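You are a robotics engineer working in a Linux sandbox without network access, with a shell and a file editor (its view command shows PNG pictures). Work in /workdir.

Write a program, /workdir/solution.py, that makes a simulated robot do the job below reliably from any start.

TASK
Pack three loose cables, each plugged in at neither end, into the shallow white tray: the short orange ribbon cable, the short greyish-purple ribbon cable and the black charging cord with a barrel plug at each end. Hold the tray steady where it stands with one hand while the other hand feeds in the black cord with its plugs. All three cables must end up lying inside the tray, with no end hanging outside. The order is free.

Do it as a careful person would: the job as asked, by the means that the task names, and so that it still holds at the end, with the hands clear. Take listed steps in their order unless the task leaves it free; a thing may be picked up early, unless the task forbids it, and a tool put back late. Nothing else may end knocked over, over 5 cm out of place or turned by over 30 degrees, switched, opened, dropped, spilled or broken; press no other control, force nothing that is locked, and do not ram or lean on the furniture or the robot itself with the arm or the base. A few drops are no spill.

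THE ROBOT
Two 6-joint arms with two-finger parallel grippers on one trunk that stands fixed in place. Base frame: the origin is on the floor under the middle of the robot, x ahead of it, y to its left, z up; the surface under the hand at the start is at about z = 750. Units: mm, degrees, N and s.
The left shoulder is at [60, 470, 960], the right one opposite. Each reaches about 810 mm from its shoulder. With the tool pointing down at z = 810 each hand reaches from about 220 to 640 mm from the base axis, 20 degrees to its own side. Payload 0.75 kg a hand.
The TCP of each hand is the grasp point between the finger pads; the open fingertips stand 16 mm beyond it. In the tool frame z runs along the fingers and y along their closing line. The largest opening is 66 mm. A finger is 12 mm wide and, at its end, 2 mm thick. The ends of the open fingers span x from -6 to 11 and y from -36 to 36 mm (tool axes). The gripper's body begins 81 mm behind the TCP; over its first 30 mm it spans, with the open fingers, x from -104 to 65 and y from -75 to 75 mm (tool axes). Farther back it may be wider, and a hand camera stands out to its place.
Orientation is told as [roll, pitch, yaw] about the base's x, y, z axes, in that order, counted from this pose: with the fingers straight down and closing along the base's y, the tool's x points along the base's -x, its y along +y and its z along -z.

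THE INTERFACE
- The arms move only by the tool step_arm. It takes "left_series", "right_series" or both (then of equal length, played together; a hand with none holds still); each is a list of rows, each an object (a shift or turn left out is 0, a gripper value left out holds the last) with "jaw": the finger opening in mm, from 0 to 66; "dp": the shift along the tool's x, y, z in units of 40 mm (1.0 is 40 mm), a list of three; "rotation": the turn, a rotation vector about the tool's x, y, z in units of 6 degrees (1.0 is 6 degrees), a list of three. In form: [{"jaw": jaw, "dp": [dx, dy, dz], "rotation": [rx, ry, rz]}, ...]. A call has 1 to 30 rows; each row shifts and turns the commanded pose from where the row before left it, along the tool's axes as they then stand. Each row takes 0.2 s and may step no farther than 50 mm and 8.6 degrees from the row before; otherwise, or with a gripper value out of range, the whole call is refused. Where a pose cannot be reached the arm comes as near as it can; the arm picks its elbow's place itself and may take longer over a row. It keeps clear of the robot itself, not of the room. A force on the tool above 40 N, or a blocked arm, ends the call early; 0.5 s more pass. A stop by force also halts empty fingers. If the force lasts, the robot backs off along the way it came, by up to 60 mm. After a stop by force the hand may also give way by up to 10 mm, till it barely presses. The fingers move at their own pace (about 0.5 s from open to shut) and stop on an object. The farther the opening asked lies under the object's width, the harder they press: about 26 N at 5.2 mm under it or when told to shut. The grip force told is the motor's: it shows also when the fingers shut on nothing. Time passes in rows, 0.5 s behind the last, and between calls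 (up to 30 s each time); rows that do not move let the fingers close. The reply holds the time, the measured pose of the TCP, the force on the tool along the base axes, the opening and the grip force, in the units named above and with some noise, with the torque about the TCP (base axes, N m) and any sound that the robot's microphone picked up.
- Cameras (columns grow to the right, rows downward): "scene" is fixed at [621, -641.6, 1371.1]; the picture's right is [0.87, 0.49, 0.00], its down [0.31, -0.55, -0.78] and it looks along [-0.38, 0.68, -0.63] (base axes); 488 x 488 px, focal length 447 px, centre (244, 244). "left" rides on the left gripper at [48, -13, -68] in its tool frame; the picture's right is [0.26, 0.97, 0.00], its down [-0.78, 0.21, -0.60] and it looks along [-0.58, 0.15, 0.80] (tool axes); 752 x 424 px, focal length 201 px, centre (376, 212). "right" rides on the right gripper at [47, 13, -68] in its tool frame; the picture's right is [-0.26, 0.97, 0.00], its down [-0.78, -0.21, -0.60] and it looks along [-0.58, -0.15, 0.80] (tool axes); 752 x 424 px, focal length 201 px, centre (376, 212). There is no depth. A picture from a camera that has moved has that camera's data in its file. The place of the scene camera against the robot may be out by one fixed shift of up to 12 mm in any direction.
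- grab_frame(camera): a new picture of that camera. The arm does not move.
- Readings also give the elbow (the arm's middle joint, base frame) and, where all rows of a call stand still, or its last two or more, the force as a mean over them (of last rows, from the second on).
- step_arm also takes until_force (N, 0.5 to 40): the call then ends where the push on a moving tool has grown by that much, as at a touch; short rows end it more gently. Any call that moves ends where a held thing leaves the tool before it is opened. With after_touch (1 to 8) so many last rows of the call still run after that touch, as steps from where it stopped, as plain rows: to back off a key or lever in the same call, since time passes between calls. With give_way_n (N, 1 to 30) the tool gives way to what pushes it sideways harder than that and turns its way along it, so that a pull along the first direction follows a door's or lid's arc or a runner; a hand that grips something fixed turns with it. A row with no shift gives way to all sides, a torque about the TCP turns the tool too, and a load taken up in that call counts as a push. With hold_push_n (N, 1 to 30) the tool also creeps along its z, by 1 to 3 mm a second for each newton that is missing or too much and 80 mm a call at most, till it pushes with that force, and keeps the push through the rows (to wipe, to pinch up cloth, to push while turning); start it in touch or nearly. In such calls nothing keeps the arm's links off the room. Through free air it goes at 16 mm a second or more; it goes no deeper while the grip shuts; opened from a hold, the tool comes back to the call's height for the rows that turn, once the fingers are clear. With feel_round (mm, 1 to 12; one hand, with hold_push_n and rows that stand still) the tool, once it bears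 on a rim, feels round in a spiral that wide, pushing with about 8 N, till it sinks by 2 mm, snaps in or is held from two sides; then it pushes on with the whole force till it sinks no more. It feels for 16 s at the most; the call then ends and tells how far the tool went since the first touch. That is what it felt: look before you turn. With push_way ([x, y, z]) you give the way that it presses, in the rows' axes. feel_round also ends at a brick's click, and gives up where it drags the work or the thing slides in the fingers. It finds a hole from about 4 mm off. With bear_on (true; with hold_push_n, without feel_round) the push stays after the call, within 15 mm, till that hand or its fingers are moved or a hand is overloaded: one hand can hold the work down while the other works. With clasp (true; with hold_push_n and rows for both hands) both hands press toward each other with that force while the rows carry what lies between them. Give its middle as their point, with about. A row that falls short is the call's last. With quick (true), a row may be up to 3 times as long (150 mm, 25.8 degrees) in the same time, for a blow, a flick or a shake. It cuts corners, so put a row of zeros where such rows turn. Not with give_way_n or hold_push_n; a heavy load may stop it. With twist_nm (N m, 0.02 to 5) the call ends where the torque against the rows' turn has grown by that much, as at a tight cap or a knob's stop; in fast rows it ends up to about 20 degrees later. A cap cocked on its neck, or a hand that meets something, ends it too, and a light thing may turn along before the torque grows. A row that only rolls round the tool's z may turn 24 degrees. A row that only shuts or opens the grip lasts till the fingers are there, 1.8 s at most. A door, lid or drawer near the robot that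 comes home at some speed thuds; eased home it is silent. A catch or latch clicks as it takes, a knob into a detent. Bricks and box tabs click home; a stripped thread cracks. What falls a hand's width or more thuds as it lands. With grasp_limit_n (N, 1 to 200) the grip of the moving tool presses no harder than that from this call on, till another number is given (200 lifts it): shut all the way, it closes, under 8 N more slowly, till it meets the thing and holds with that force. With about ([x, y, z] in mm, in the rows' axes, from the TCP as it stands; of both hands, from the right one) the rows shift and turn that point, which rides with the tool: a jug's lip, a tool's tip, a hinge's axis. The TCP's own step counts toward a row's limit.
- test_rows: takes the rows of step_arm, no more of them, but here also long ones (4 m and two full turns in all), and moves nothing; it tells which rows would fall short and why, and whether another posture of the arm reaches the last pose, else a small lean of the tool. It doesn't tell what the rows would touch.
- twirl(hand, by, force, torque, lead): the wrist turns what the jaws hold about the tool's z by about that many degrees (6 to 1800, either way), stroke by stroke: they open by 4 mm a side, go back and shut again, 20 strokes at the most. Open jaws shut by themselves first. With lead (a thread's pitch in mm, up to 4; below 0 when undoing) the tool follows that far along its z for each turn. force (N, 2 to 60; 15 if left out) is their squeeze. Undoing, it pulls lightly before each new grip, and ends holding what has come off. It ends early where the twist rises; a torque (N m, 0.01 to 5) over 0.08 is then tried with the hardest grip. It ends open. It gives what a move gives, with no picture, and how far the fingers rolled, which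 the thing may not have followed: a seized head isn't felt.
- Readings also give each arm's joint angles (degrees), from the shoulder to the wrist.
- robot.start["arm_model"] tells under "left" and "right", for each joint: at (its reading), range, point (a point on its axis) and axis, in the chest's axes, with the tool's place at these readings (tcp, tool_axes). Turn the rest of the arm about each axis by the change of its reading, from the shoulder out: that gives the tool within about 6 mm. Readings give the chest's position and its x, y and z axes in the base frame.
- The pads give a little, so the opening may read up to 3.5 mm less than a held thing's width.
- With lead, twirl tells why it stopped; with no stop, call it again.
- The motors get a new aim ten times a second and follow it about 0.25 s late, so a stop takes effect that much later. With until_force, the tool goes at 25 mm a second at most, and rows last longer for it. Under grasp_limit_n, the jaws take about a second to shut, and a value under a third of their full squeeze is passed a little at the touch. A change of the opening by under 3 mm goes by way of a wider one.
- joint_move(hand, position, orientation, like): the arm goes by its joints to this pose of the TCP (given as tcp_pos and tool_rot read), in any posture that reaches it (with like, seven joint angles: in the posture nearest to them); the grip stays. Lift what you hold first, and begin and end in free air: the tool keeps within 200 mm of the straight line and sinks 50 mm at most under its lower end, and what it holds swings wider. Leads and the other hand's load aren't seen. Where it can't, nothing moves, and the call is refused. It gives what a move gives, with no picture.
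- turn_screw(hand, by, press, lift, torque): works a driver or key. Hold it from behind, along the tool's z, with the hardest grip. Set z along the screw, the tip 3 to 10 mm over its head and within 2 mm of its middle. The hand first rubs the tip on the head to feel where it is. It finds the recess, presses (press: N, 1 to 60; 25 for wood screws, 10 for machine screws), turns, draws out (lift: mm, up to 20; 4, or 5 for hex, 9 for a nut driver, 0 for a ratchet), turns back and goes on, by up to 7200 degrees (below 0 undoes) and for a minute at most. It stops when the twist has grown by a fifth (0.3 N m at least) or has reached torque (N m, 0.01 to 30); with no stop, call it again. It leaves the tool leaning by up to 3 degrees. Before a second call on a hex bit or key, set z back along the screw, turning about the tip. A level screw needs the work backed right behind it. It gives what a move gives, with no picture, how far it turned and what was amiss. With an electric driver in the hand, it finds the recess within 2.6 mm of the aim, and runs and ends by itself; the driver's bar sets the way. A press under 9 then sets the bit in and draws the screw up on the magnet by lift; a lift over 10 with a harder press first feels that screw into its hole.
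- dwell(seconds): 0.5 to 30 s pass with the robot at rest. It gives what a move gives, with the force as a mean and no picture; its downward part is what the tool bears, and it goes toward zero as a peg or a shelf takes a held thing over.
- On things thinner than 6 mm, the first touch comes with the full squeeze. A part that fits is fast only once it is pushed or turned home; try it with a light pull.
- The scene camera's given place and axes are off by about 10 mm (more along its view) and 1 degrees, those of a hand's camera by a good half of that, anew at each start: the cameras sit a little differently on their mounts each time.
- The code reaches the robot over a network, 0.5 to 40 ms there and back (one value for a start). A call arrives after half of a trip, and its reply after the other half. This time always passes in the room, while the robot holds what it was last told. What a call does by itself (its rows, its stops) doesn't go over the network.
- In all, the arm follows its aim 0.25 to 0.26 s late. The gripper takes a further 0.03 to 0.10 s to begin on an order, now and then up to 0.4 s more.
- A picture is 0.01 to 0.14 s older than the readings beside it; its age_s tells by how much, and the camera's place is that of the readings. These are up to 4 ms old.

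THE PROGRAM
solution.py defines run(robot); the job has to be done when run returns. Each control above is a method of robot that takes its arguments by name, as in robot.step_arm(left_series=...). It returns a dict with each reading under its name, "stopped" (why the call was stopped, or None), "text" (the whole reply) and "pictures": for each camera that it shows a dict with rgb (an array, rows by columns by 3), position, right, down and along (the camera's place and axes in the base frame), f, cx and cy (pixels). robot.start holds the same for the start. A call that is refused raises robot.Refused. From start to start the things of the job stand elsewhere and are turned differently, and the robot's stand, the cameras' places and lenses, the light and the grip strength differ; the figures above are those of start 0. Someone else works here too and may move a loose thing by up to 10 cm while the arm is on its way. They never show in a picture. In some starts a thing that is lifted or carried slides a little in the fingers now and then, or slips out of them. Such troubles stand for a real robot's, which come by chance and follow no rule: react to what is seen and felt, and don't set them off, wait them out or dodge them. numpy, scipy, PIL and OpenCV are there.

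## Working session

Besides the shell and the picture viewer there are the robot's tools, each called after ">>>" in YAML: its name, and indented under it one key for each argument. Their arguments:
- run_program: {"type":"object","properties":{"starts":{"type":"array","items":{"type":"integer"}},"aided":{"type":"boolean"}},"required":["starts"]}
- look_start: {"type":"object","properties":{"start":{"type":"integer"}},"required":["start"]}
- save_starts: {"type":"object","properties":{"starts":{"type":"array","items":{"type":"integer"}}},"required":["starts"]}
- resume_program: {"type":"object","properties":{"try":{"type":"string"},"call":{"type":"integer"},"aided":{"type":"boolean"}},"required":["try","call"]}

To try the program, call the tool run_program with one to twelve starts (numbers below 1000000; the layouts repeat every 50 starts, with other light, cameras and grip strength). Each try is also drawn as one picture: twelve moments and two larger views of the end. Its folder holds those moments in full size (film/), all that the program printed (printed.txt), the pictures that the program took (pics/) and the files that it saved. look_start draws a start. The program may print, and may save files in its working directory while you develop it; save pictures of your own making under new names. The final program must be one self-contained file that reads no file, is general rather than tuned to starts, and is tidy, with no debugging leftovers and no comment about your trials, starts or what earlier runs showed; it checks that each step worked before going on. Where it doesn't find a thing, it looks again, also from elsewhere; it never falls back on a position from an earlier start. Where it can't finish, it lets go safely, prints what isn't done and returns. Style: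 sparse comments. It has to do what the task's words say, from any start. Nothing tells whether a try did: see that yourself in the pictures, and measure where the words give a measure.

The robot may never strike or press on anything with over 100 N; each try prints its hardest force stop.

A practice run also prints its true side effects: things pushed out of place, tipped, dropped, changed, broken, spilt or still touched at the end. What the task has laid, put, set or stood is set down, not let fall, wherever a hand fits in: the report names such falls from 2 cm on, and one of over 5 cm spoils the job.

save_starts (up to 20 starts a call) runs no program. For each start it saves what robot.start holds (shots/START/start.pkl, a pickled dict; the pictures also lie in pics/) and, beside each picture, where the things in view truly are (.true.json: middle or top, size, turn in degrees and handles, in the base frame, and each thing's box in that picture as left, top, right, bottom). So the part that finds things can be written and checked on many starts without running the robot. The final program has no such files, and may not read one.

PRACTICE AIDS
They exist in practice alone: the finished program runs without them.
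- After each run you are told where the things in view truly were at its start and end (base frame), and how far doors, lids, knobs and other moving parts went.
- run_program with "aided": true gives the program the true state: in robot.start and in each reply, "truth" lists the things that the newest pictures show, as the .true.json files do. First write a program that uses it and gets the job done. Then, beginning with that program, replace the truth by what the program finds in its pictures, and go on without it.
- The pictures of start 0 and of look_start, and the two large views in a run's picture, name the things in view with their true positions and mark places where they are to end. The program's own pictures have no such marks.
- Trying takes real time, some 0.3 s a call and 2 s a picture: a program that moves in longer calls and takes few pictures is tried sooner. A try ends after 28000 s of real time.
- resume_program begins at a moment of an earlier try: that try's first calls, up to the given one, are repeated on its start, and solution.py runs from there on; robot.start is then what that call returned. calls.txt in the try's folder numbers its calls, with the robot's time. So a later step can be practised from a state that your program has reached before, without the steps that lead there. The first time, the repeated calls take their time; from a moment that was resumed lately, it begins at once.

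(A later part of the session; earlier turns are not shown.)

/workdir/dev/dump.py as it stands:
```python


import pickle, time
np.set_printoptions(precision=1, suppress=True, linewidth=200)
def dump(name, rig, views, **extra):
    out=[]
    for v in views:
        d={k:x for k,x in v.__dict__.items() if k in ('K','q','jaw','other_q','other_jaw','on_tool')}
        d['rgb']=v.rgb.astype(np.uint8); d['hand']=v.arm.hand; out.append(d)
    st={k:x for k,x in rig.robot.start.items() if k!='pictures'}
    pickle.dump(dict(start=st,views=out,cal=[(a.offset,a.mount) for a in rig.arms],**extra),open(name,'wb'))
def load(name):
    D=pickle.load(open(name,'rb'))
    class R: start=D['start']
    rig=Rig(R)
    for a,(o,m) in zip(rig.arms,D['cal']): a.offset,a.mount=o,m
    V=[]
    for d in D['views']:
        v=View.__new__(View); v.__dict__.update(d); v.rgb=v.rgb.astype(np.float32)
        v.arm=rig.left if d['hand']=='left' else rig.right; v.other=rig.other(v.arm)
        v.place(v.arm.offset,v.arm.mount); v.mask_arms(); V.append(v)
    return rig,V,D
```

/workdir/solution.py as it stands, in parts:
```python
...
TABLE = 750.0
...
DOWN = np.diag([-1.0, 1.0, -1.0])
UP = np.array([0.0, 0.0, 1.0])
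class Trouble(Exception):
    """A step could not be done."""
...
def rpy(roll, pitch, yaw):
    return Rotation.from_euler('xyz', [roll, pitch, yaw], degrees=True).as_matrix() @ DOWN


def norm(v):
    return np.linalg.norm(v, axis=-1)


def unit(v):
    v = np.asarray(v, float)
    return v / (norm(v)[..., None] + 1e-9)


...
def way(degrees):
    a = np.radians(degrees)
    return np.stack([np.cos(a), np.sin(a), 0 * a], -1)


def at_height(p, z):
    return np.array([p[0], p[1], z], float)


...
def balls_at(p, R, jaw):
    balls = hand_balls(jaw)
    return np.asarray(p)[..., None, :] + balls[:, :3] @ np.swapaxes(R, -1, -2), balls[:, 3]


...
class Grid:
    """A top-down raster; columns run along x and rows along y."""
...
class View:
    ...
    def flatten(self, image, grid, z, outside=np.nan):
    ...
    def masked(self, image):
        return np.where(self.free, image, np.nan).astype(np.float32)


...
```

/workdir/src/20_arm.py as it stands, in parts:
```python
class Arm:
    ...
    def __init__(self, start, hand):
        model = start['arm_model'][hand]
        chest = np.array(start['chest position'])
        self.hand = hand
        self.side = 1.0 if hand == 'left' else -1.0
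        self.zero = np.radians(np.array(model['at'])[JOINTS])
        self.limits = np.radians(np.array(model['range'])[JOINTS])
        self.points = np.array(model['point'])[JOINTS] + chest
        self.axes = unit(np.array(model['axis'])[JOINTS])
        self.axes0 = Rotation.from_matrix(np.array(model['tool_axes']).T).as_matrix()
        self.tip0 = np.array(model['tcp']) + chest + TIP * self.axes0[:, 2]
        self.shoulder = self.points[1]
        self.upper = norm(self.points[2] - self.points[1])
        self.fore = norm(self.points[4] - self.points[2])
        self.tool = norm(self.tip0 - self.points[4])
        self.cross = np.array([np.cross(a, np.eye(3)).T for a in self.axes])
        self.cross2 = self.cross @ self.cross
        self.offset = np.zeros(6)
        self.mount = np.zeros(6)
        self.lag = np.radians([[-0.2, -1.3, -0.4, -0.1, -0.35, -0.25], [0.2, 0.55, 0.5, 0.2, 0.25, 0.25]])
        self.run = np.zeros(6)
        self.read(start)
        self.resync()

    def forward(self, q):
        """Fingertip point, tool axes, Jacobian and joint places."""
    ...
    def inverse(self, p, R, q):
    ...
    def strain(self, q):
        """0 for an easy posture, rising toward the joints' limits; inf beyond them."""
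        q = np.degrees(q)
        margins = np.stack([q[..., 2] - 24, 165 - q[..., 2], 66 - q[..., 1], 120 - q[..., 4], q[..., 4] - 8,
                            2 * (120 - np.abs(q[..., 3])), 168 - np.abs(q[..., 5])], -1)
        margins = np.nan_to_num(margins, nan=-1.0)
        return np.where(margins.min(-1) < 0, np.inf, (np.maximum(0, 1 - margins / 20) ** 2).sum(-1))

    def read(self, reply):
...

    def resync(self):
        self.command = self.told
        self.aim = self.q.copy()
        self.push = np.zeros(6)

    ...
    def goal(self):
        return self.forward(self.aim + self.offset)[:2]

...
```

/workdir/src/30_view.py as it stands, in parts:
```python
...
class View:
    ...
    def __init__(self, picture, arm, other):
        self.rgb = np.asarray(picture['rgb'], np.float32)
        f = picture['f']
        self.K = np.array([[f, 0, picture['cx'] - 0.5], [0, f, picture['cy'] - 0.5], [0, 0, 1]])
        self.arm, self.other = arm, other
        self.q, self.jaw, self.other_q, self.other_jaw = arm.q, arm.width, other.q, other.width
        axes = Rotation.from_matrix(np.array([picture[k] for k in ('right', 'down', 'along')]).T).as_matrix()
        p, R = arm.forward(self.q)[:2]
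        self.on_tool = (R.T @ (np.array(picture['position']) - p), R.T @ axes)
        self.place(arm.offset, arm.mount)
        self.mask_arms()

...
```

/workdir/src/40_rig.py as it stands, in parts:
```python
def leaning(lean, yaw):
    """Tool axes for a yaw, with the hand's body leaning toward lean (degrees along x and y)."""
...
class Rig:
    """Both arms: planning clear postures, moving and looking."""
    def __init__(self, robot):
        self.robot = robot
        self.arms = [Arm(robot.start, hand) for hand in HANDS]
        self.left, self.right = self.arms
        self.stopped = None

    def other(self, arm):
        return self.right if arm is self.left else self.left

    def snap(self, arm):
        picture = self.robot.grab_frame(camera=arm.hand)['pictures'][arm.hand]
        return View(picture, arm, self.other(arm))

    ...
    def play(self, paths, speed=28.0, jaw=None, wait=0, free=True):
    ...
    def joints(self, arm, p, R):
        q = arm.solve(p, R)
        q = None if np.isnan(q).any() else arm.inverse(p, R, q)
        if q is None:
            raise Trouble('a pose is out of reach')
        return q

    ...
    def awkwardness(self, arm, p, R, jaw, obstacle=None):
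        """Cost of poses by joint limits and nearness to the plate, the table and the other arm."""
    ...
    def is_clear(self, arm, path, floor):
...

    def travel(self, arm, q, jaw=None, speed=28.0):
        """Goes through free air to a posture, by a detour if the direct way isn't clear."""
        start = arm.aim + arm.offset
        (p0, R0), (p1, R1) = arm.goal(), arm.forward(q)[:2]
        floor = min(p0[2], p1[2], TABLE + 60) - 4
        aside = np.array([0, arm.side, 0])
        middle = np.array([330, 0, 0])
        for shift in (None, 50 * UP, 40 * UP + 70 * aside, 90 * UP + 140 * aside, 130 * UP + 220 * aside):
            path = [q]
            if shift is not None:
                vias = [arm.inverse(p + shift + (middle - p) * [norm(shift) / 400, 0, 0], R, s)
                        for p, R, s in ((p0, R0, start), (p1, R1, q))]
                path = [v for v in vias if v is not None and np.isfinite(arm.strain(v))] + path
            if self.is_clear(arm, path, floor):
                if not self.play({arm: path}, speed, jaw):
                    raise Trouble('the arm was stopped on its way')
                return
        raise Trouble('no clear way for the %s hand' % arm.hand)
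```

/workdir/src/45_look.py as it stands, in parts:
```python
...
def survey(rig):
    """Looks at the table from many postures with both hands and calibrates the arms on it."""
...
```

```bash
cd /workdir; python - <<'E'
import re
s=open('src/30_view.py').read()
s=s.replace('''        axes = Rotation.from_matrix(np.array([picture[k] for k in ('right', 'down', 'along')]).T).as_matrix()
        p, R = arm.forward(self.q)[:2]
        self.on_tool = (R.T @ (np.array(picture['position']) - p), R.T @ axes)
''','''        self.on_tool = arm.camera_place(picture)
''')
open('src/30_view.py','w').write(s)
s=open('src/20_arm.py').read()
s=s.replace('''        self.read(start)
        self.resync()
''','''        self.read(start)
        self.resync()
        self.camera = self.camera_place(start['pictures'][hand])
''')
s=s.replace('''    def resync(self):''','''    def camera_place(self, picture):
        axes = Rotation.from_matrix(np.array([picture[k] for k in ('right', 'down', 'along')]).T).as_matrix()
        p, R = self.forward(self.q)[:2]
        return R.T @ (np.array(picture['position']) - p), R.T @ axes

    def resync(self):''')
open('src/20_arm.py','w').write(s)
s=open('dev/dump.py').read()
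s=s.replace("st={k:x for k,x in rig.robot.start.items() if k!='pictures'}","st=dict(rig.robot.start); st['pictures']={c:{k:x for k,x in p.items() if k!='rgb'} for c,p in st['pictures'].items()}")
open('dev/dump.py','w').write(s)
E
cat >> src/45_look.py <<'E'


def in_sight(eyes, points, centres, radii):
    """Whether the lines from eyes to points pass all balls."""
    rays = points - eyes[:, None]
    to = np.broadcast_to(centres - eyes[:, None], (len(eyes),) + centres.shape[-2:])
    along = np.clip(unit(rays) @ np.swapaxes(to, 1, 2), 0, norm(rays)[..., None])
    return ((to ** 2).sum(-1)[:, None] - along ** 2 > radii ** 2).all(-1)


def outlooks(rig, arm, target, points, distances):
    """Postures that aim the camera at the target: joints, cost, eyes and which points each one sees."""
    place, axes = arm.camera
    ray = unit(axes @ [0, -0.6, 1])
    level = Rotation.align_vectors([-UP], [ray])[0].as_matrix()
    slopes = [(0, 0)] + [t * way(a + t)[:2] for t, n in ((13, 6), (25, 12), (37, 12)) for a in np.arange(n) * 360 / n]
    rolls = np.arange(0, 360, 20) + rig.random.uniform(0, 20)
    R = (leaning(np.repeat(slopes, len(rolls), 0), np.tile(rolls, len(slopes))) @ DOWN) @ level
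    eyes = np.vstack([target - d * R @ ray for d in distances])
    R = np.vstack([R] * len(distances))
    p = eyes - R @ place
    obstacle = rig.obstacle(arm)
    q, cost = rig.awkwardness(arm, p, R, 0, (obstacle[0], obstacle[1] + 6))
    good = np.isfinite(cost) & (p[:, 2] > TABLE + 55)
    q, cost, eyes, p, R = q[good], cost[good], eyes[good], p[good], R[good]
    c = (points - eyes[:, None]) @ (R @ axes)
    seen = (np.abs(c[..., 0]) < 1.5 * c[..., 2]) & (np.abs(c[..., 1]) < 1.02 * c[..., 2])
    fingers, radii = balls_at(p, R, 0)
    seen &= in_sight(eyes, points, fingers[:, -10:], 0.85 * radii[-10:]) & in_sight(eyes, points, *obstacle)
    return q, cost, eyes, seen


def watch(rig, arm, target, radius, count=3, distances=(210, 270), points=None):
    """Pictures of a place from eyes that are spread so as to tell heights."""
    target = at_height(target, TABLE + 10)
    if points is None:
        points = target + radius * np.vstack([way(np.arange(0, 360, 30)), 0.5 * way(np.arange(0, 360, 60))])
    q, cost, eyes, seen = outlooks(rig, arm, target, points, distances)
    rays = eyes[:, None] - points
    slope = (rays[..., :2] / rays[..., 2:]) @ way(np.arange(0, 180, 45))[:, :2].T
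    weight = (seen * (rays[..., 2] / norm(rays)) ** 4 * (240 / norm(rays)).clip(max=1.1))[..., None]
    terms = np.stack([weight + 0 * slope, weight * slope, weight * slope ** 2])
    known = np.zeros_like(terms[:, 0]) + np.array([0.1, 0, 0.01])[:, None, None]
    views = []
    for _ in range(count + 8):
        if len(views) == count or not np.isfinite(cost).any():
            break
        a, b, c = known[:, None] + terms
        worth = np.log(a * (a * c - b * b)).mean((1, 2))
        i = np.argmax(worth - 0.4 * cost - 0.2 * np.abs(q - arm.aim).max(1))
        cost[i] = np.inf
        if rig.way_to(arm, q[i]) is not None:
            rig.travel(arm, q[i], jaw=0, speed=36.0, wait=1)
            views.append(rig.snap(arm))
            known += terms[:, i]
    return views
E
python - <<'E'
s=open('/workdir/src/40_rig.py').read()
a=s.index('    def travel(')
s=s[:a]+'''    def way_to(self, arm, q):
        """Postures through free air to q, by a detour if the direct way isn't clear; None if there is none."""
        start = arm.aim + arm.offset
        (p0, R0), (p1, R1) = arm.goal(), arm.forward(q)[:2]
        floor = min(p0[2], p1[2], TABLE + 60) - 4
        aside = np.array([0, arm.side, 0])
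        middle = np.array([330, 0, 0])
        for shift in (None, 50 * UP, 40 * UP + 70 * aside, 90 * UP + 140 * aside, 130 * UP + 220 * aside):
            path = [q]
            if shift is not None:
                vias = [arm.inverse(p + shift + (middle - p) * [norm(shift) / 400, 0, 0], R, s)
                        for p, R, s in ((p0, R0, start), (p1, R1, q))]
                path = [v for v in vias if v is not None and np.isfinite(arm.strain(v))] + path
            if self.is_clear(arm, path, floor):
                return path
        return None

    def travel(self, arm, q, jaw=None, speed=32.0, wait=0):
        path = self.way_to(arm, q)
        if path is None:
            raise Trouble('no clear way for the %s hand' % arm.hand)
        if not self.play({arm: path}, speed, jaw, wait):
            raise Trouble('the %s arm was stopped on its way' % arm.hand)
'''
s=s.replace("        self.stopped = None\n\n    def other","        self.stopped = None\n        self.random = np.random.default_rng(0)\n\n    def other")
open('/workdir/src/40_rig.py','w').write(s)
E
cat > dev/e7.py <<'E'
def run(robot):
    rig=Rig(robot); L,R=rig.arms
    t=time.process_time()
    V=survey(rig); print('cal',time.process_time()-t,[np.degrees(a.offset) for a in rig.arms])
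    T={}
    for cam in ('scene','left','right'):
        for x in robot.grab_frame(camera=cam)['truth']: T[x['name']+str(np.round(x.get('centre',0)))]=x
    T=list(T.values())
    tray=[t for t in T+robot.start['truth'] if 'tray' in t['name']][0]
    rig.travel(R,rig.joints(R,np.array([330,-250,950.]),rpy(0,0,60)))
    V+=watch(rig,L,np.array(tray['centre']),90)
    rig.travel(L,rig.joints(L,np.array([330,350,950.]),rpy(0,0,-60)))
    c=np.mean([t['centre'] for t in T+robot.start['truth'] if 'barrel' in t['name']],0)
    V+=watch(rig,R,c,170,distances=(280,340))
    dump('views.pkl',rig,V,truth=T)
E
cat > dev/mk.sh <<'E'
#!/bin/bash
# mk.sh dev/eN.py
cd /workdir; cat src/[1-8]*.py dev/dump.py "$@" > solution.py; python -c "import solution"
E
chmod +x dev/mk.sh; dev/mk.sh dev/e7.py
cat > dev/t_look.py <<'E'
from solution import *
class R: start=pickle.load(open('shots/0/start.pkl','rb'))
rig=Rig(R); L,Rr=rig.arms
def tr(arm,q,**k): arm.q=arm.aim=q; p,Rm=arm.forward(q)[:2]; print(np.degrees(q),p,p+Rm@arm.camera[0])
rig.travel=tr; rig.snap=lambda a:0
tr(Rr,rig.joints(Rr,np.array([330,-250,950.]),rpy(0,0,60)))
t=time.time(); watch(rig,L,np.array([331,127,750.]),90); print(time.time()-t)
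tr(L,rig.joints(L,np.array([330,350,950.]),rpy(0,0,-60)))
watch(rig,Rr,np.array([380,-200,750.]),170,distances=(280,340))
E
PYTHONPATH=. python dev/t_look.py
```

```text
Traceback (most recent call last):
  File "/workdir/dev/t_look.py", line 1, in <module>
    from solution import *
  File "/workdir/solution.py", line 5, in <module>
    import cv2
ModuleNotFoundError: No module named 'cv2'
```

```bash
cd /workdir; echo $PYTHONPATH; sed -i '1s/.*/exec(open("solution.py").read())/' dev/t_look.py; python dev/t_look.py
```

```text
[ 39.2   0.7 107.5  -0.   71.9 -20.8] [ 330. -250.  950.] [ 295.8 -285.2 1033.8]
[28.3 42.  57.5 24.  99.7 30. ] [435.7 169.7 908.3] [ 434.3  175.3 1005.1]
[ 81.4  20.7  94.2 -30.5  76.  -86.5] [226.2  84.7 908.1] [ 227.6   79.1 1004.9]
[  72.8   -9.5  133.7  -33.9   38.4 -100.9] [230.4 171.7 910.4] [ 237.5  192.8 1004.7]
0.14809179306030273
[ 24.   -8.9 118.4  -0.   70.6 -36.1] [330. 350. 950.] [ 295.5  384.4 1033.8]
[ 23.2  27.6  61.1  14.6 100.8  10.9] [ 458.5 -241.6  999.3] [ 431.8 -256.  1091.6]
[ 71.9  45.1  59.8 -32.3 102.3 -39.8] [308.3 -73.7 892. ] [278.5 -65.7 984. ]
[ 92.  -13.  137.5 -49.3  62.9 -74.6] [ 197.  -217.4  936.9] [ 177.  -225.4 1031.5]
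```

>>> run_program:
  starts: [0,1,5,7,15,16,19,28]
  aided: true

```text
start 0: the program ran to its end; ended at 90 s after 43 calls; force stops 0; side effects: none; picture: runs/009_start0/film.png
truly, at the start (base frame, mm): rainbow jumper ribbon middle [347.0, -19.0, 753.0]; cube tray middle [331.0, 127.0, 760.0], turned -70.0 degrees; purple jumper ribbon middle [369.0, 387.0, 754.0]; barrel plug middle [439.0, -182.0, 753.0], turned 162.0 degrees; barrel plug middle [397.0, -354.0, 753.0], turned -45.0 degrees; rainbow ribbon connector middle [360.0, -29.0, 753.0], turned -91.0 degrees; white ribbon connector middle [496.0, 233.0, 753.0], turned -85.0 degrees; white jumper ribbon middle [498.0, 308.0, 771.0]; purple ribbon connector middle [353.0, 357.0, 754.0], turned -90.0 degrees; spare power lead middle [437.0, -263.0, 753.0]; rainbow ribbon plug middle [360.0, 23.0, 751.0], turned -129.0 degrees; navy ribbon plug middle [503.0, 361.0, 768.0], turned -89.0 degrees; violet ribbon plug middle [510.0, 356.0, 768.0], turned -89.0 degrees; white ribbon plug middle [521.0, 359.0, 768.0], turned -89.0 degrees; purple ribbon plug middle [353.0, 413.0, 754.0], turned 180.0 degrees; wired breadboard middle [541.0, 338.0, 756.0], turned -89.0 degrees
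truly, at the end (base frame, mm): rainbow jumper ribbon middle [347.0, -19.0, 753.0]; cube tray middle [331.0, 127.0, 760.0], turned -70.0 degrees; purple jumper ribbon middle [369.0, 387.0, 754.0]; barrel plug middle [439.0, -182.0, 753.0], turned 162.0 degrees; barrel plug middle [397.0, -354.0, 753.0], turned -45.0 degrees; purple ribbon connector middle [353.0, 357.0, 754.0], turned -90.0 degrees; purple ribbon plug middle [353.0, 413.0, 754.0], turned 180.0 degrees; white jumper ribbon middle [498.0, 308.0, 771.0]; navy ribbon plug middle [503.0, 361.0, 768.0], turned -89.0 degrees; violet ribbon plug middle [510.0, 356.0, 768.0], turned -89.0 degrees; spare power lead middle [437.0, -263.0, 753.0]; white ribbon plug middle [521.0, 359.0, 768.0], turned -89.0 degrees; short capacitor middle [542.0, 353.0, 768.0], turned -89.0 degrees; white ribbon connector middle [496.0, 233.0, 753.0], turned -85.0 degrees; grey jumper wire middle [564.0, 378.0, 792.0]; medium capacitor middle [552.0, 360.0, 769.0], turned -89.0 degrees
cal 20.323043278 [array([ 0.1,  0.3, -0.3,  0.1, -0.1, -2.9]), array([ 0.8,  0.1, -0.1, -2.3,  0. ,  1.1])]

start 1: the program ran to its end; ended at 86 s after 43 calls; force stops 0; side effects: none; picture: runs/009_start1/film.png
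truly, at the start (base frame, mm): rainbow jumper ribbon middle [346.0, 34.0, 756.0]; cube tray middle [276.0, 219.0, 760.0], turned -75.0 degrees; purple jumper ribbon middle [369.0, 437.0, 754.0]; barrel plug middle [382.0, -16.0, 753.0], turned -148.0 degrees; barrel plug middle [268.0, -123.0, 755.0], turned -37.0 degrees; purple ribbon connector middle [353.0, 407.0, 754.0], turned -90.0 degrees; spare power lead middle [311.0, -4.0, 756.0]; rainbow ribbon connector middle [360.0, 21.0, 751.0], turned -91.0 degrees; white jumper ribbon middle [498.0, 359.0, 771.0]; rainbow ribbon plug middle [360.0, 73.0, 751.0], turned 175.0 degrees; purple ribbon plug middle [353.0, 463.0, 754.0], turned 180.0 degrees; navy ribbon plug middle [503.0, 411.0, 768.0], turned -89.0 degrees; violet ribbon plug middle [510.0, 406.0, 768.0], turned -89.0 degrees; white ribbon connector middle [496.0, 284.0, 753.0], turned -85.0 degrees; white ribbon plug middle [521.0, 409.0, 768.0], turned -89.0 degrees; short capacitor middle [542.0, 403.0, 768.0], turned -89.0 degrees
truly, at the end (base frame, mm): rainbow jumper ribbon middle [346.0, 34.0, 756.0]; cube tray middle [276.0, 219.0, 760.0], turned -75.0 degrees; purple jumper ribbon middle [369.0, 437.0, 754.0]; barrel plug middle [382.0, -16.0, 753.0], turned -148.0 degrees; barrel plug middle [268.0, -123.0, 755.0], turned -37.0 degrees; white jumper ribbon middle [498.0, 359.0, 771.0]; spare power lead middle [311.0, -4.0, 756.0]; white ribbon connector middle [496.0, 284.0, 753.0], turned -85.0 degrees; rainbow ribbon connector middle [360.0, 21.0, 751.0], turned -91.0 degrees; rainbow ribbon plug middle [360.0, 73.0, 751.0], turned 175.0 degrees; short capacitor middle [542.0, 403.0, 768.0], turned -89.0 degrees; wired breadboard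 middle [541.0, 388.0, 756.0], turned -89.0 degrees; grey jumper wire middle [564.0, 428.0, 792.0]; medium capacitor middle [552.0, 411.0, 769.0], turned -89.0 degrees; navy jumper ribbon middle [580.0, 409.0, 792.0]; controller board middle [546.0, 442.0, 760.0], turned 91.0 degrees
cal 18.473546181000003 [array([ 0.4, -0. , -0.4,  0.2, -1.2, -0.7]), array([-0.3, -0.1,  0.2, -0.8, -0.3,  2.6])]

start 5: the program ran to its end; ended at 90 s after 43 calls; force stops 0; side effects: none; picture: runs/009_start5/film.png
truly, at the start (base frame, mm): rainbow jumper ribbon middle [362.0, -15.0, 763.0]; cube tray middle [334.0, 153.0, 760.0], turned -40.0 degrees; purple jumper ribbon middle [369.0, 387.0, 754.0]; barrel plug middle [448.0, 5.0, 753.0], turned -5.0 degrees; barrel plug middle [292.0, -145.0, 753.0], turned 94.0 degrees; white ribbon connector middle [496.0, 234.0, 753.0], turned -85.0 degrees; white jumper ribbon middle [498.0, 309.0, 771.0]; spare power lead middle [371.0, -123.0, 753.0]; rainbow ribbon connector middle [360.0, -29.0, 751.0], turned -91.0 degrees; purple ribbon connector middle [353.0, 357.0, 754.0], turned -90.0 degrees; rainbow ribbon plug middle [360.0, 23.0, 751.0], turned 148.0 degrees; navy ribbon plug middle [503.0, 361.0, 768.0], turned -89.0 degrees; violet ribbon plug middle [510.0, 356.0, 768.0], turned -89.0 degrees; white ribbon plug middle [521.0, 359.0, 768.0], turned -89.0 degrees; purple ribbon plug middle [353.0, 413.0, 754.0], turned 180.0 degrees; short capacitor middle [542.0, 353.0, 768.0], turned -89.0 degrees
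truly, at the end (base frame, mm): rainbow jumper ribbon middle [362.0, -15.0, 763.0]; cube tray middle [334.0, 153.0, 760.0], turned -40.0 degrees; purple jumper ribbon middle [369.0, 387.0, 754.0]; barrel plug middle [448.0, 5.0, 753.0], turned -5.0 degrees; barrel plug middle [292.0, -145.0, 753.0], turned 94.0 degrees; purple ribbon connector middle [353.0, 357.0, 754.0], turned -90.0 degrees; purple ribbon plug middle [353.0, 413.0, 754.0], turned 180.0 degrees; white jumper ribbon middle [498.0, 309.0, 771.0]; spare power lead middle [371.0, -123.0, 753.0]; rainbow ribbon connector middle [360.0, -29.0, 751.0], turned -91.0 degrees; short capacitor middle [542.0, 353.0, 768.0], turned -89.0 degrees; rainbow ribbon plug middle [360.0, 23.0, 751.0], turned 148.0 degrees; grey jumper wire middle [564.0, 378.0, 792.0]; medium capacitor middle [552.0, 361.0, 769.0], turned -89.0 degrees; wired breadboard middle [541.0, 338.0, 756.0], turned -89.0 degrees; navy jumper ribbon middle [580.0, 359.0, 792.0]
cal 19.839123138999998 [array([ 1.9,  0.3, -0.4, -4.4,  0.3, -1.6]), array([ 0.2,  0. , -0. , -1.3,  1.1,  1.9])]

start 7: the program ran to its end; ended at 89 s after 43 calls; force stops 0; side effects: none; picture: runs/009_start7/film.png
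truly, at the start (base frame, mm): rainbow jumper ribbon middle [380.0, -50.0, 760.0]; cube tray middle [280.0, 164.0, 760.0], turned -161.0 degrees; purple jumper ribbon middle [369.0, 337.0, 754.0]; barrel plug middle [435.0, -91.0, 753.0], turned -53.0 degrees; barrel plug middle [331.0, -173.0, 753.0], turned 114.0 degrees; rainbow ribbon connector middle [361.0, -79.0, 752.0], turned -90.0 degrees; spare power lead middle [363.0, -102.0, 753.0]; rainbow ribbon plug middle [360.0, -27.0, 752.0], turned -179.0 degrees; purple ribbon connector middle [353.0, 307.0, 754.0], turned -90.0 degrees; mini screwdriver middle [560.0, -19.0, 756.0], turned -106.0 degrees; white jumper ribbon middle [498.0, 258.0, 771.0]; near silicone mat middle [568.0, -37.0, 752.0], turned -88.0 degrees; navy ribbon plug middle [503.0, 311.0, 768.0], turned -89.0 degrees; small blue cube middle [600.0, -39.0, 772.0], turned -113.0 degrees; violet ribbon plug middle [510.0, 306.0, 768.0], turned -89.0 degrees; white ribbon connector middle [496.0, 183.0, 753.0], turned -85.0 degrees
truly, at the end (base frame, mm): rainbow jumper ribbon middle [380.0, -50.0, 760.0]; cube tray middle [280.0, 164.0, 760.0], turned -161.0 degrees; purple jumper ribbon middle [369.0, 337.0, 754.0]; barrel plug middle [435.0, -91.0, 753.0], turned -53.0 degrees; barrel plug middle [331.0, -173.0, 753.0], turned 114.0 degrees; purple ribbon plug middle [353.0, 363.0, 754.0], turned 180.0 degrees; purple ribbon connector middle [353.0, 307.0, 754.0], turned -90.0 degrees; spare power lead middle [363.0, -102.0, 753.0]; white jumper ribbon middle [498.0, 258.0, 771.0]; rainbow ribbon connector middle [361.0, -79.0, 752.0], turned -90.0 degrees; rainbow ribbon plug middle [360.0, -27.0, 752.0], turned -179.0 degrees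; grey jumper wire middle [564.0, 328.0, 792.0]; short capacitor middle [542.0, 303.0, 768.0], turned -89.0 degrees; medium capacitor middle [552.0, 310.0, 769.0], turned -89.0 degrees; controller board middle [546.0, 342.0, 760.0], turned 91.0 degrees; wired breadboard middle [541.0, 288.0, 756.0], turned -89.0 degrees
cal 20.533068725 [array([ 1.1, -0.1, -0.6, -1.4,  1.8, -5.2]), array([ 0.2,  0.1, -0.3, -1.9,  3.4,  0.2])]

start 15: the program ran to its end; ended at 88 s after 43 calls; force stops 0; side effects: none; picture: runs/009_start15/film.png
truly, at the start (base frame, mm): rainbow jumper ribbon middle [350.0, 0.0, 755.0]; cube tray middle [354.0, 135.0, 760.0], turned 31.0 degrees; purple jumper ribbon middle [369.0, 387.0, 754.0]; barrel plug middle [416.0, -31.0, 753.0], turned -69.0 degrees; barrel plug middle [301.0, -214.0, 753.0], turned -66.0 degrees; spare power lead middle [293.0, -60.0, 753.0]; rainbow ribbon connector middle [360.0, -30.0, 752.0], turned -90.0 degrees; rainbow ribbon plug middle [360.0, 22.0, 755.0], turned 38.0 degrees; white ribbon connector middle [496.0, 234.0, 753.0], turned -85.0 degrees; white jumper ribbon middle [498.0, 309.0, 771.0]; purple ribbon connector middle [353.0, 357.0, 754.0], turned -90.0 degrees; mini screwdriver middle [560.0, 31.0, 756.0], turned -106.0 degrees; navy ribbon plug middle [503.0, 361.0, 768.0], turned -89.0 degrees; violet ribbon plug middle [510.0, 356.0, 768.0], turned -89.0 degrees; white ribbon plug middle [521.0, 359.0, 768.0], turned -89.0 degrees; near silicone mat middle [568.0, 13.0, 752.0], turned -88.0 degrees
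truly, at the end (base frame, mm): rainbow jumper ribbon middle [350.0, 0.0, 755.0]; cube tray middle [354.0, 135.0, 760.0], turned 31.0 degrees; purple jumper ribbon middle [369.0, 387.0, 754.0]; barrel plug middle [416.0, -31.0, 753.0], turned -69.0 degrees; barrel plug middle [301.0, -214.0, 753.0], turned -66.0 degrees; purple ribbon connector middle [353.0, 357.0, 754.0], turned -90.0 degrees; purple ribbon plug middle [353.0, 413.0, 754.0], turned 180.0 degrees; white jumper ribbon middle [498.0, 309.0, 771.0]; spare power lead middle [293.0, -60.0, 753.0]; rainbow ribbon connector middle [360.0, -30.0, 752.0], turned -90.0 degrees; rainbow ribbon plug middle [360.0, 22.0, 755.0], turned 38.0 degrees; short capacitor middle [542.0, 353.0, 768.0], turned -89.0 degrees; white ribbon connector middle [496.0, 234.0, 753.0], turned -85.0 degrees; grey jumper wire middle [564.0, 378.0, 792.0]; medium capacitor middle [552.0, 361.0, 769.0], turned -89.0 degrees; wired breadboard middle [541.0, 338.0, 756.0], turned -89.0 degrees
cal 18.566945159 [array([ 0.9,  0.2,  0.1, -3.6, -1.9, -4.2]), array([ 0.1,  0.2, -0.2,  0.9, -2.7,  0.7])]

start 16: the program ran to its end; ended at 89 s after 43 calls; force stops 0; side effects: none; picture: runs/009_start16/film.png
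truly, at the start (base frame, mm): rainbow jumper ribbon middle [351.0, -20.0, 753.0]; cube tray middle [331.0, 212.0, 760.0], turned -161.0 degrees; purple jumper ribbon middle [369.0, 387.0, 754.0]; barrel plug middle [380.0, -32.0, 753.0], turned -96.0 degrees; barrel plug middle [333.0, -257.0, 753.0], turned -47.0 degrees; rainbow ribbon connector middle [361.0, -30.0, 751.0], turned -91.0 degrees; spare power lead middle [303.0, -89.0, 753.0]; rainbow ribbon plug middle [360.0, 23.0, 751.0], turned 180.0 degrees; mini screwdriver middle [560.0, 31.0, 756.0], turned -106.0 degrees; near silicone mat middle [568.0, 13.0, 752.0], turned -88.0 degrees; purple ribbon connector middle [353.0, 357.0, 754.0], turned -90.0 degrees; white ribbon connector middle [496.0, 233.0, 753.0], turned -85.0 degrees; small blue cube middle [600.0, 11.0, 772.0], turned -113.0 degrees; white jumper ribbon middle [498.0, 308.0, 771.0]; purple ribbon plug middle [353.0, 413.0, 754.0], turned 180.0 degrees; navy ribbon plug middle [503.0, 361.0, 768.0], turned -89.0 degrees
truly, at the end (base frame, mm): rainbow jumper ribbon middle [351.0, -20.0, 753.0]; cube tray middle [331.0, 212.0, 760.0], turned -161.0 degrees; purple jumper ribbon middle [369.0, 387.0, 754.0]; barrel plug middle [380.0, -32.0, 753.0], turned -96.0 degrees; barrel plug middle [333.0, -257.0, 753.0], turned -47.0 degrees; purple ribbon connector middle [353.0, 357.0, 754.0], turned -90.0 degrees; purple ribbon plug middle [353.0, 413.0, 754.0], turned 180.0 degrees; white jumper ribbon middle [498.0, 308.0, 771.0]; spare power lead middle [303.0, -89.0, 753.0]; rainbow ribbon connector middle [361.0, -30.0, 751.0], turned -91.0 degrees; short capacitor middle [542.0, 353.0, 768.0], turned -89.0 degrees; white ribbon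 connector middle [496.0, 233.0, 753.0], turned -85.0 degrees; medium capacitor middle [552.0, 360.0, 769.0], turned -89.0 degrees; wired breadboard middle [541.0, 338.0, 756.0], turned -89.0 degrees; navy jumper ribbon middle [580.0, 359.0, 792.0]; controller board middle [546.0, 392.0, 760.0], turned 91.0 degrees
cal 18.19952319 [array([ 1.2,  0. , -0.4, -4.8,  0.6,  2.2]), array([ 0.5, -0. , -0.3, -0. , -1.6,  0.7])]

start 19: the program ran to its end; ended at 92 s after 42 calls; force stops 0; side effects: none; picture: runs/009_start19/film.png
truly, at the start (base frame, mm): rainbow jumper ribbon middle [396.0, 34.0, 756.0]; cube tray middle [395.0, 253.0, 760.0], turned -20.0 degrees; purple jumper ribbon middle [419.0, 437.0, 754.0]; barrel plug middle [470.0, -39.0, 753.0], turned -74.0 degrees; barrel plug middle [259.0, -190.0, 753.0], turned -107.0 degrees; spare power lead middle [325.0, -39.0, 753.0]; rainbow ribbon connector middle [410.0, 21.0, 751.0], turned -90.0 degrees; rainbow ribbon plug middle [410.0, 73.0, 751.0], turned 177.0 degrees; purple ribbon connector middle [403.0, 407.0, 754.0], turned -90.0 degrees; mini screwdriver middle [610.0, 81.0, 756.0], turned -106.0 degrees; white ribbon connector middle [546.0, 284.0, 753.0], turned -85.0 degrees; near silicone mat middle [618.0, 63.0, 752.0], turned -88.0 degrees; white jumper ribbon middle [548.0, 359.0, 771.0]; small blue cube middle [650.0, 61.0, 772.0], turned -113.0 degrees; purple ribbon plug middle [403.0, 463.0, 754.0], turned 180.0 degrees; short capacitor middle [592.0, 403.0, 768.0], turned -89.0 degrees
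truly, at the end (base frame, mm): rainbow jumper ribbon middle [396.0, 34.0, 756.0]; cube tray middle [395.0, 253.0, 760.0], turned -20.0 degrees; purple jumper ribbon middle [419.0, 437.0, 754.0]; barrel plug middle [470.0, -39.0, 753.0], turned -74.0 degrees; barrel plug middle [259.0, -190.0, 753.0], turned -107.0 degrees; purple ribbon connector middle [403.0, 407.0, 754.0], turned -90.0 degrees; purple ribbon plug middle [403.0, 463.0, 754.0], turned 180.0 degrees; white jumper ribbon middle [548.0, 359.0, 771.0]; white ribbon connector middle [546.0, 284.0, 753.0], turned -85.0 degrees; short capacitor middle [592.0, 403.0, 768.0], turned -89.0 degrees; wired breadboard middle [591.0, 388.0, 756.0], turned -89.0 degrees; medium capacitor middle [602.0, 411.0, 769.0], turned -89.0 degrees; grey jumper wire middle [614.0, 428.0, 792.0]; spare power lead middle [325.0, -39.0, 753.0]; navy jumper ribbon middle [630.0, 409.0, 792.0]; controller board middle [596.0, 442.0, 760.0], turned 91.0 degrees
cal 18.701271349000002 [array([ 0.2,  0.3, -0.7, -0.9,  2.4, -3.2]), array([ 0.9,  0.2,  0.1, -2.2,  0.1, -0.8])]

start 28: the program ran to its end; ended at 88 s after 42 calls; force stops 0; side effects: none; picture: runs/009_start28/film.png
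truly, at the start (base frame, mm): rainbow jumper ribbon middle [348.0, 33.0, 755.0]; cube tray middle [380.0, 288.0, 760.0], turned 1.0 degrees; purple jumper ribbon middle [369.0, 437.0, 754.0]; barrel plug middle [425.0, -98.0, 753.0], turned -19.0 degrees; barrel plug middle [303.0, -181.0, 753.0], turned -117.0 degrees; rainbow ribbon connector middle [360.0, 21.0, 751.0], turned -91.0 degrees; spare power lead middle [314.0, -63.0, 753.0]; rainbow ribbon plug middle [360.0, 73.0, 751.0], turned 179.0 degrees; white jumper ribbon middle [498.0, 358.0, 771.0]; purple ribbon connector middle [353.0, 407.0, 754.0], turned -90.0 degrees; white ribbon connector middle [496.0, 283.0, 753.0], turned -85.0 degrees; mini screwdriver middle [560.0, 81.0, 756.0], turned -106.0 degrees; purple ribbon plug middle [353.0, 463.0, 754.0], turned 180.0 degrees; short capacitor middle [542.0, 403.0, 768.0], turned -89.0 degrees; near silicone mat middle [568.0, 63.0, 752.0], turned -88.0 degrees; wired breadboard middle [541.0, 388.0, 756.0], turned -89.0 degrees
truly, at the end (base frame, mm): rainbow jumper ribbon middle [348.0, 33.0, 755.0]; cube tray middle [380.0, 288.0, 760.0], turned 1.0 degrees; purple jumper ribbon middle [369.0, 437.0, 754.0]; barrel plug middle [425.0, -98.0, 753.0], turned -19.0 degrees; barrel plug middle [303.0, -181.0, 753.0], turned -117.0 degrees; white jumper ribbon middle [498.0, 358.0, 771.0]; navy ribbon plug middle [503.0, 411.0, 768.0], turned -89.0 degrees; spare power lead middle [314.0, -63.0, 753.0]; white ribbon connector middle [496.0, 283.0, 753.0], turned -85.0 degrees; white ribbon plug middle [521.0, 409.0, 768.0], turned -89.0 degrees; rainbow ribbon connector middle [360.0, 21.0, 751.0], turned -91.0 degrees; short capacitor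 middle [542.0, 403.0, 768.0], turned -89.0 degrees; wired breadboard middle [541.0, 388.0, 756.0], turned -89.0 degrees; grey jumper wire middle [564.0, 428.0, 792.0]; medium capacitor middle [552.0, 410.0, 769.0], turned -89.0 degrees; navy jumper ribbon middle [580.0, 409.0, 792.0]
cal 17.730329078 [array([-0.3,  0.2, -0.3,  2.5, -0.4, -1.5]), array([ 0.1,  0. ,  0. , -2.1,  1.7,  2.5])]
```

```bash
cd /workdir; cat > dev/t_mos.py <<'E'
exec(open("solution.py").read())
ims=[];raw=[]
for n in (0,1,5,7,15,16,19,28):
    rig,V,D=load(f'runs/009_start{n}/views.pkl')
    g=Grid((160,-420),(620,560),1.0)
    st=[];W=[]
    for v in V:
        f=np.dstack([v.flatten(v.masked(v.rgb[...,k]),g,753) for k in range(3)])
        d=g.points(753)-v.eye; w=(-d[...,2]/norm(d))**6/norm(d)**2*np.isfinite(f[...,0])
        st.append(np.nan_to_num(f));W.append(w)
    W=np.array(W)**2;m=(np.array(st)*W[...,None]).sum(0)/(W.sum(0)[...,None]+1e-30)
    ims.append(m[:,:,::-1].astype(np.uint8))
    if n in(1,7): raw+= [v.rgb[:,:,::-1].astype(np.uint8) for v in V[-6:]]
cv2.imwrite('v/s.png',np.hstack(ims[:4]));cv2.imwrite('v/s3.png',np.hstack(ims[4:]))
raw=[r[:300,80:672] for r in raw]
cv2.imwrite('v/s2.png',np.vstack([np.hstack(raw[i:i+3]) for i in range(0,12,3)]))
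E
python dev/t_mos.py
```

```text
(no output)
```

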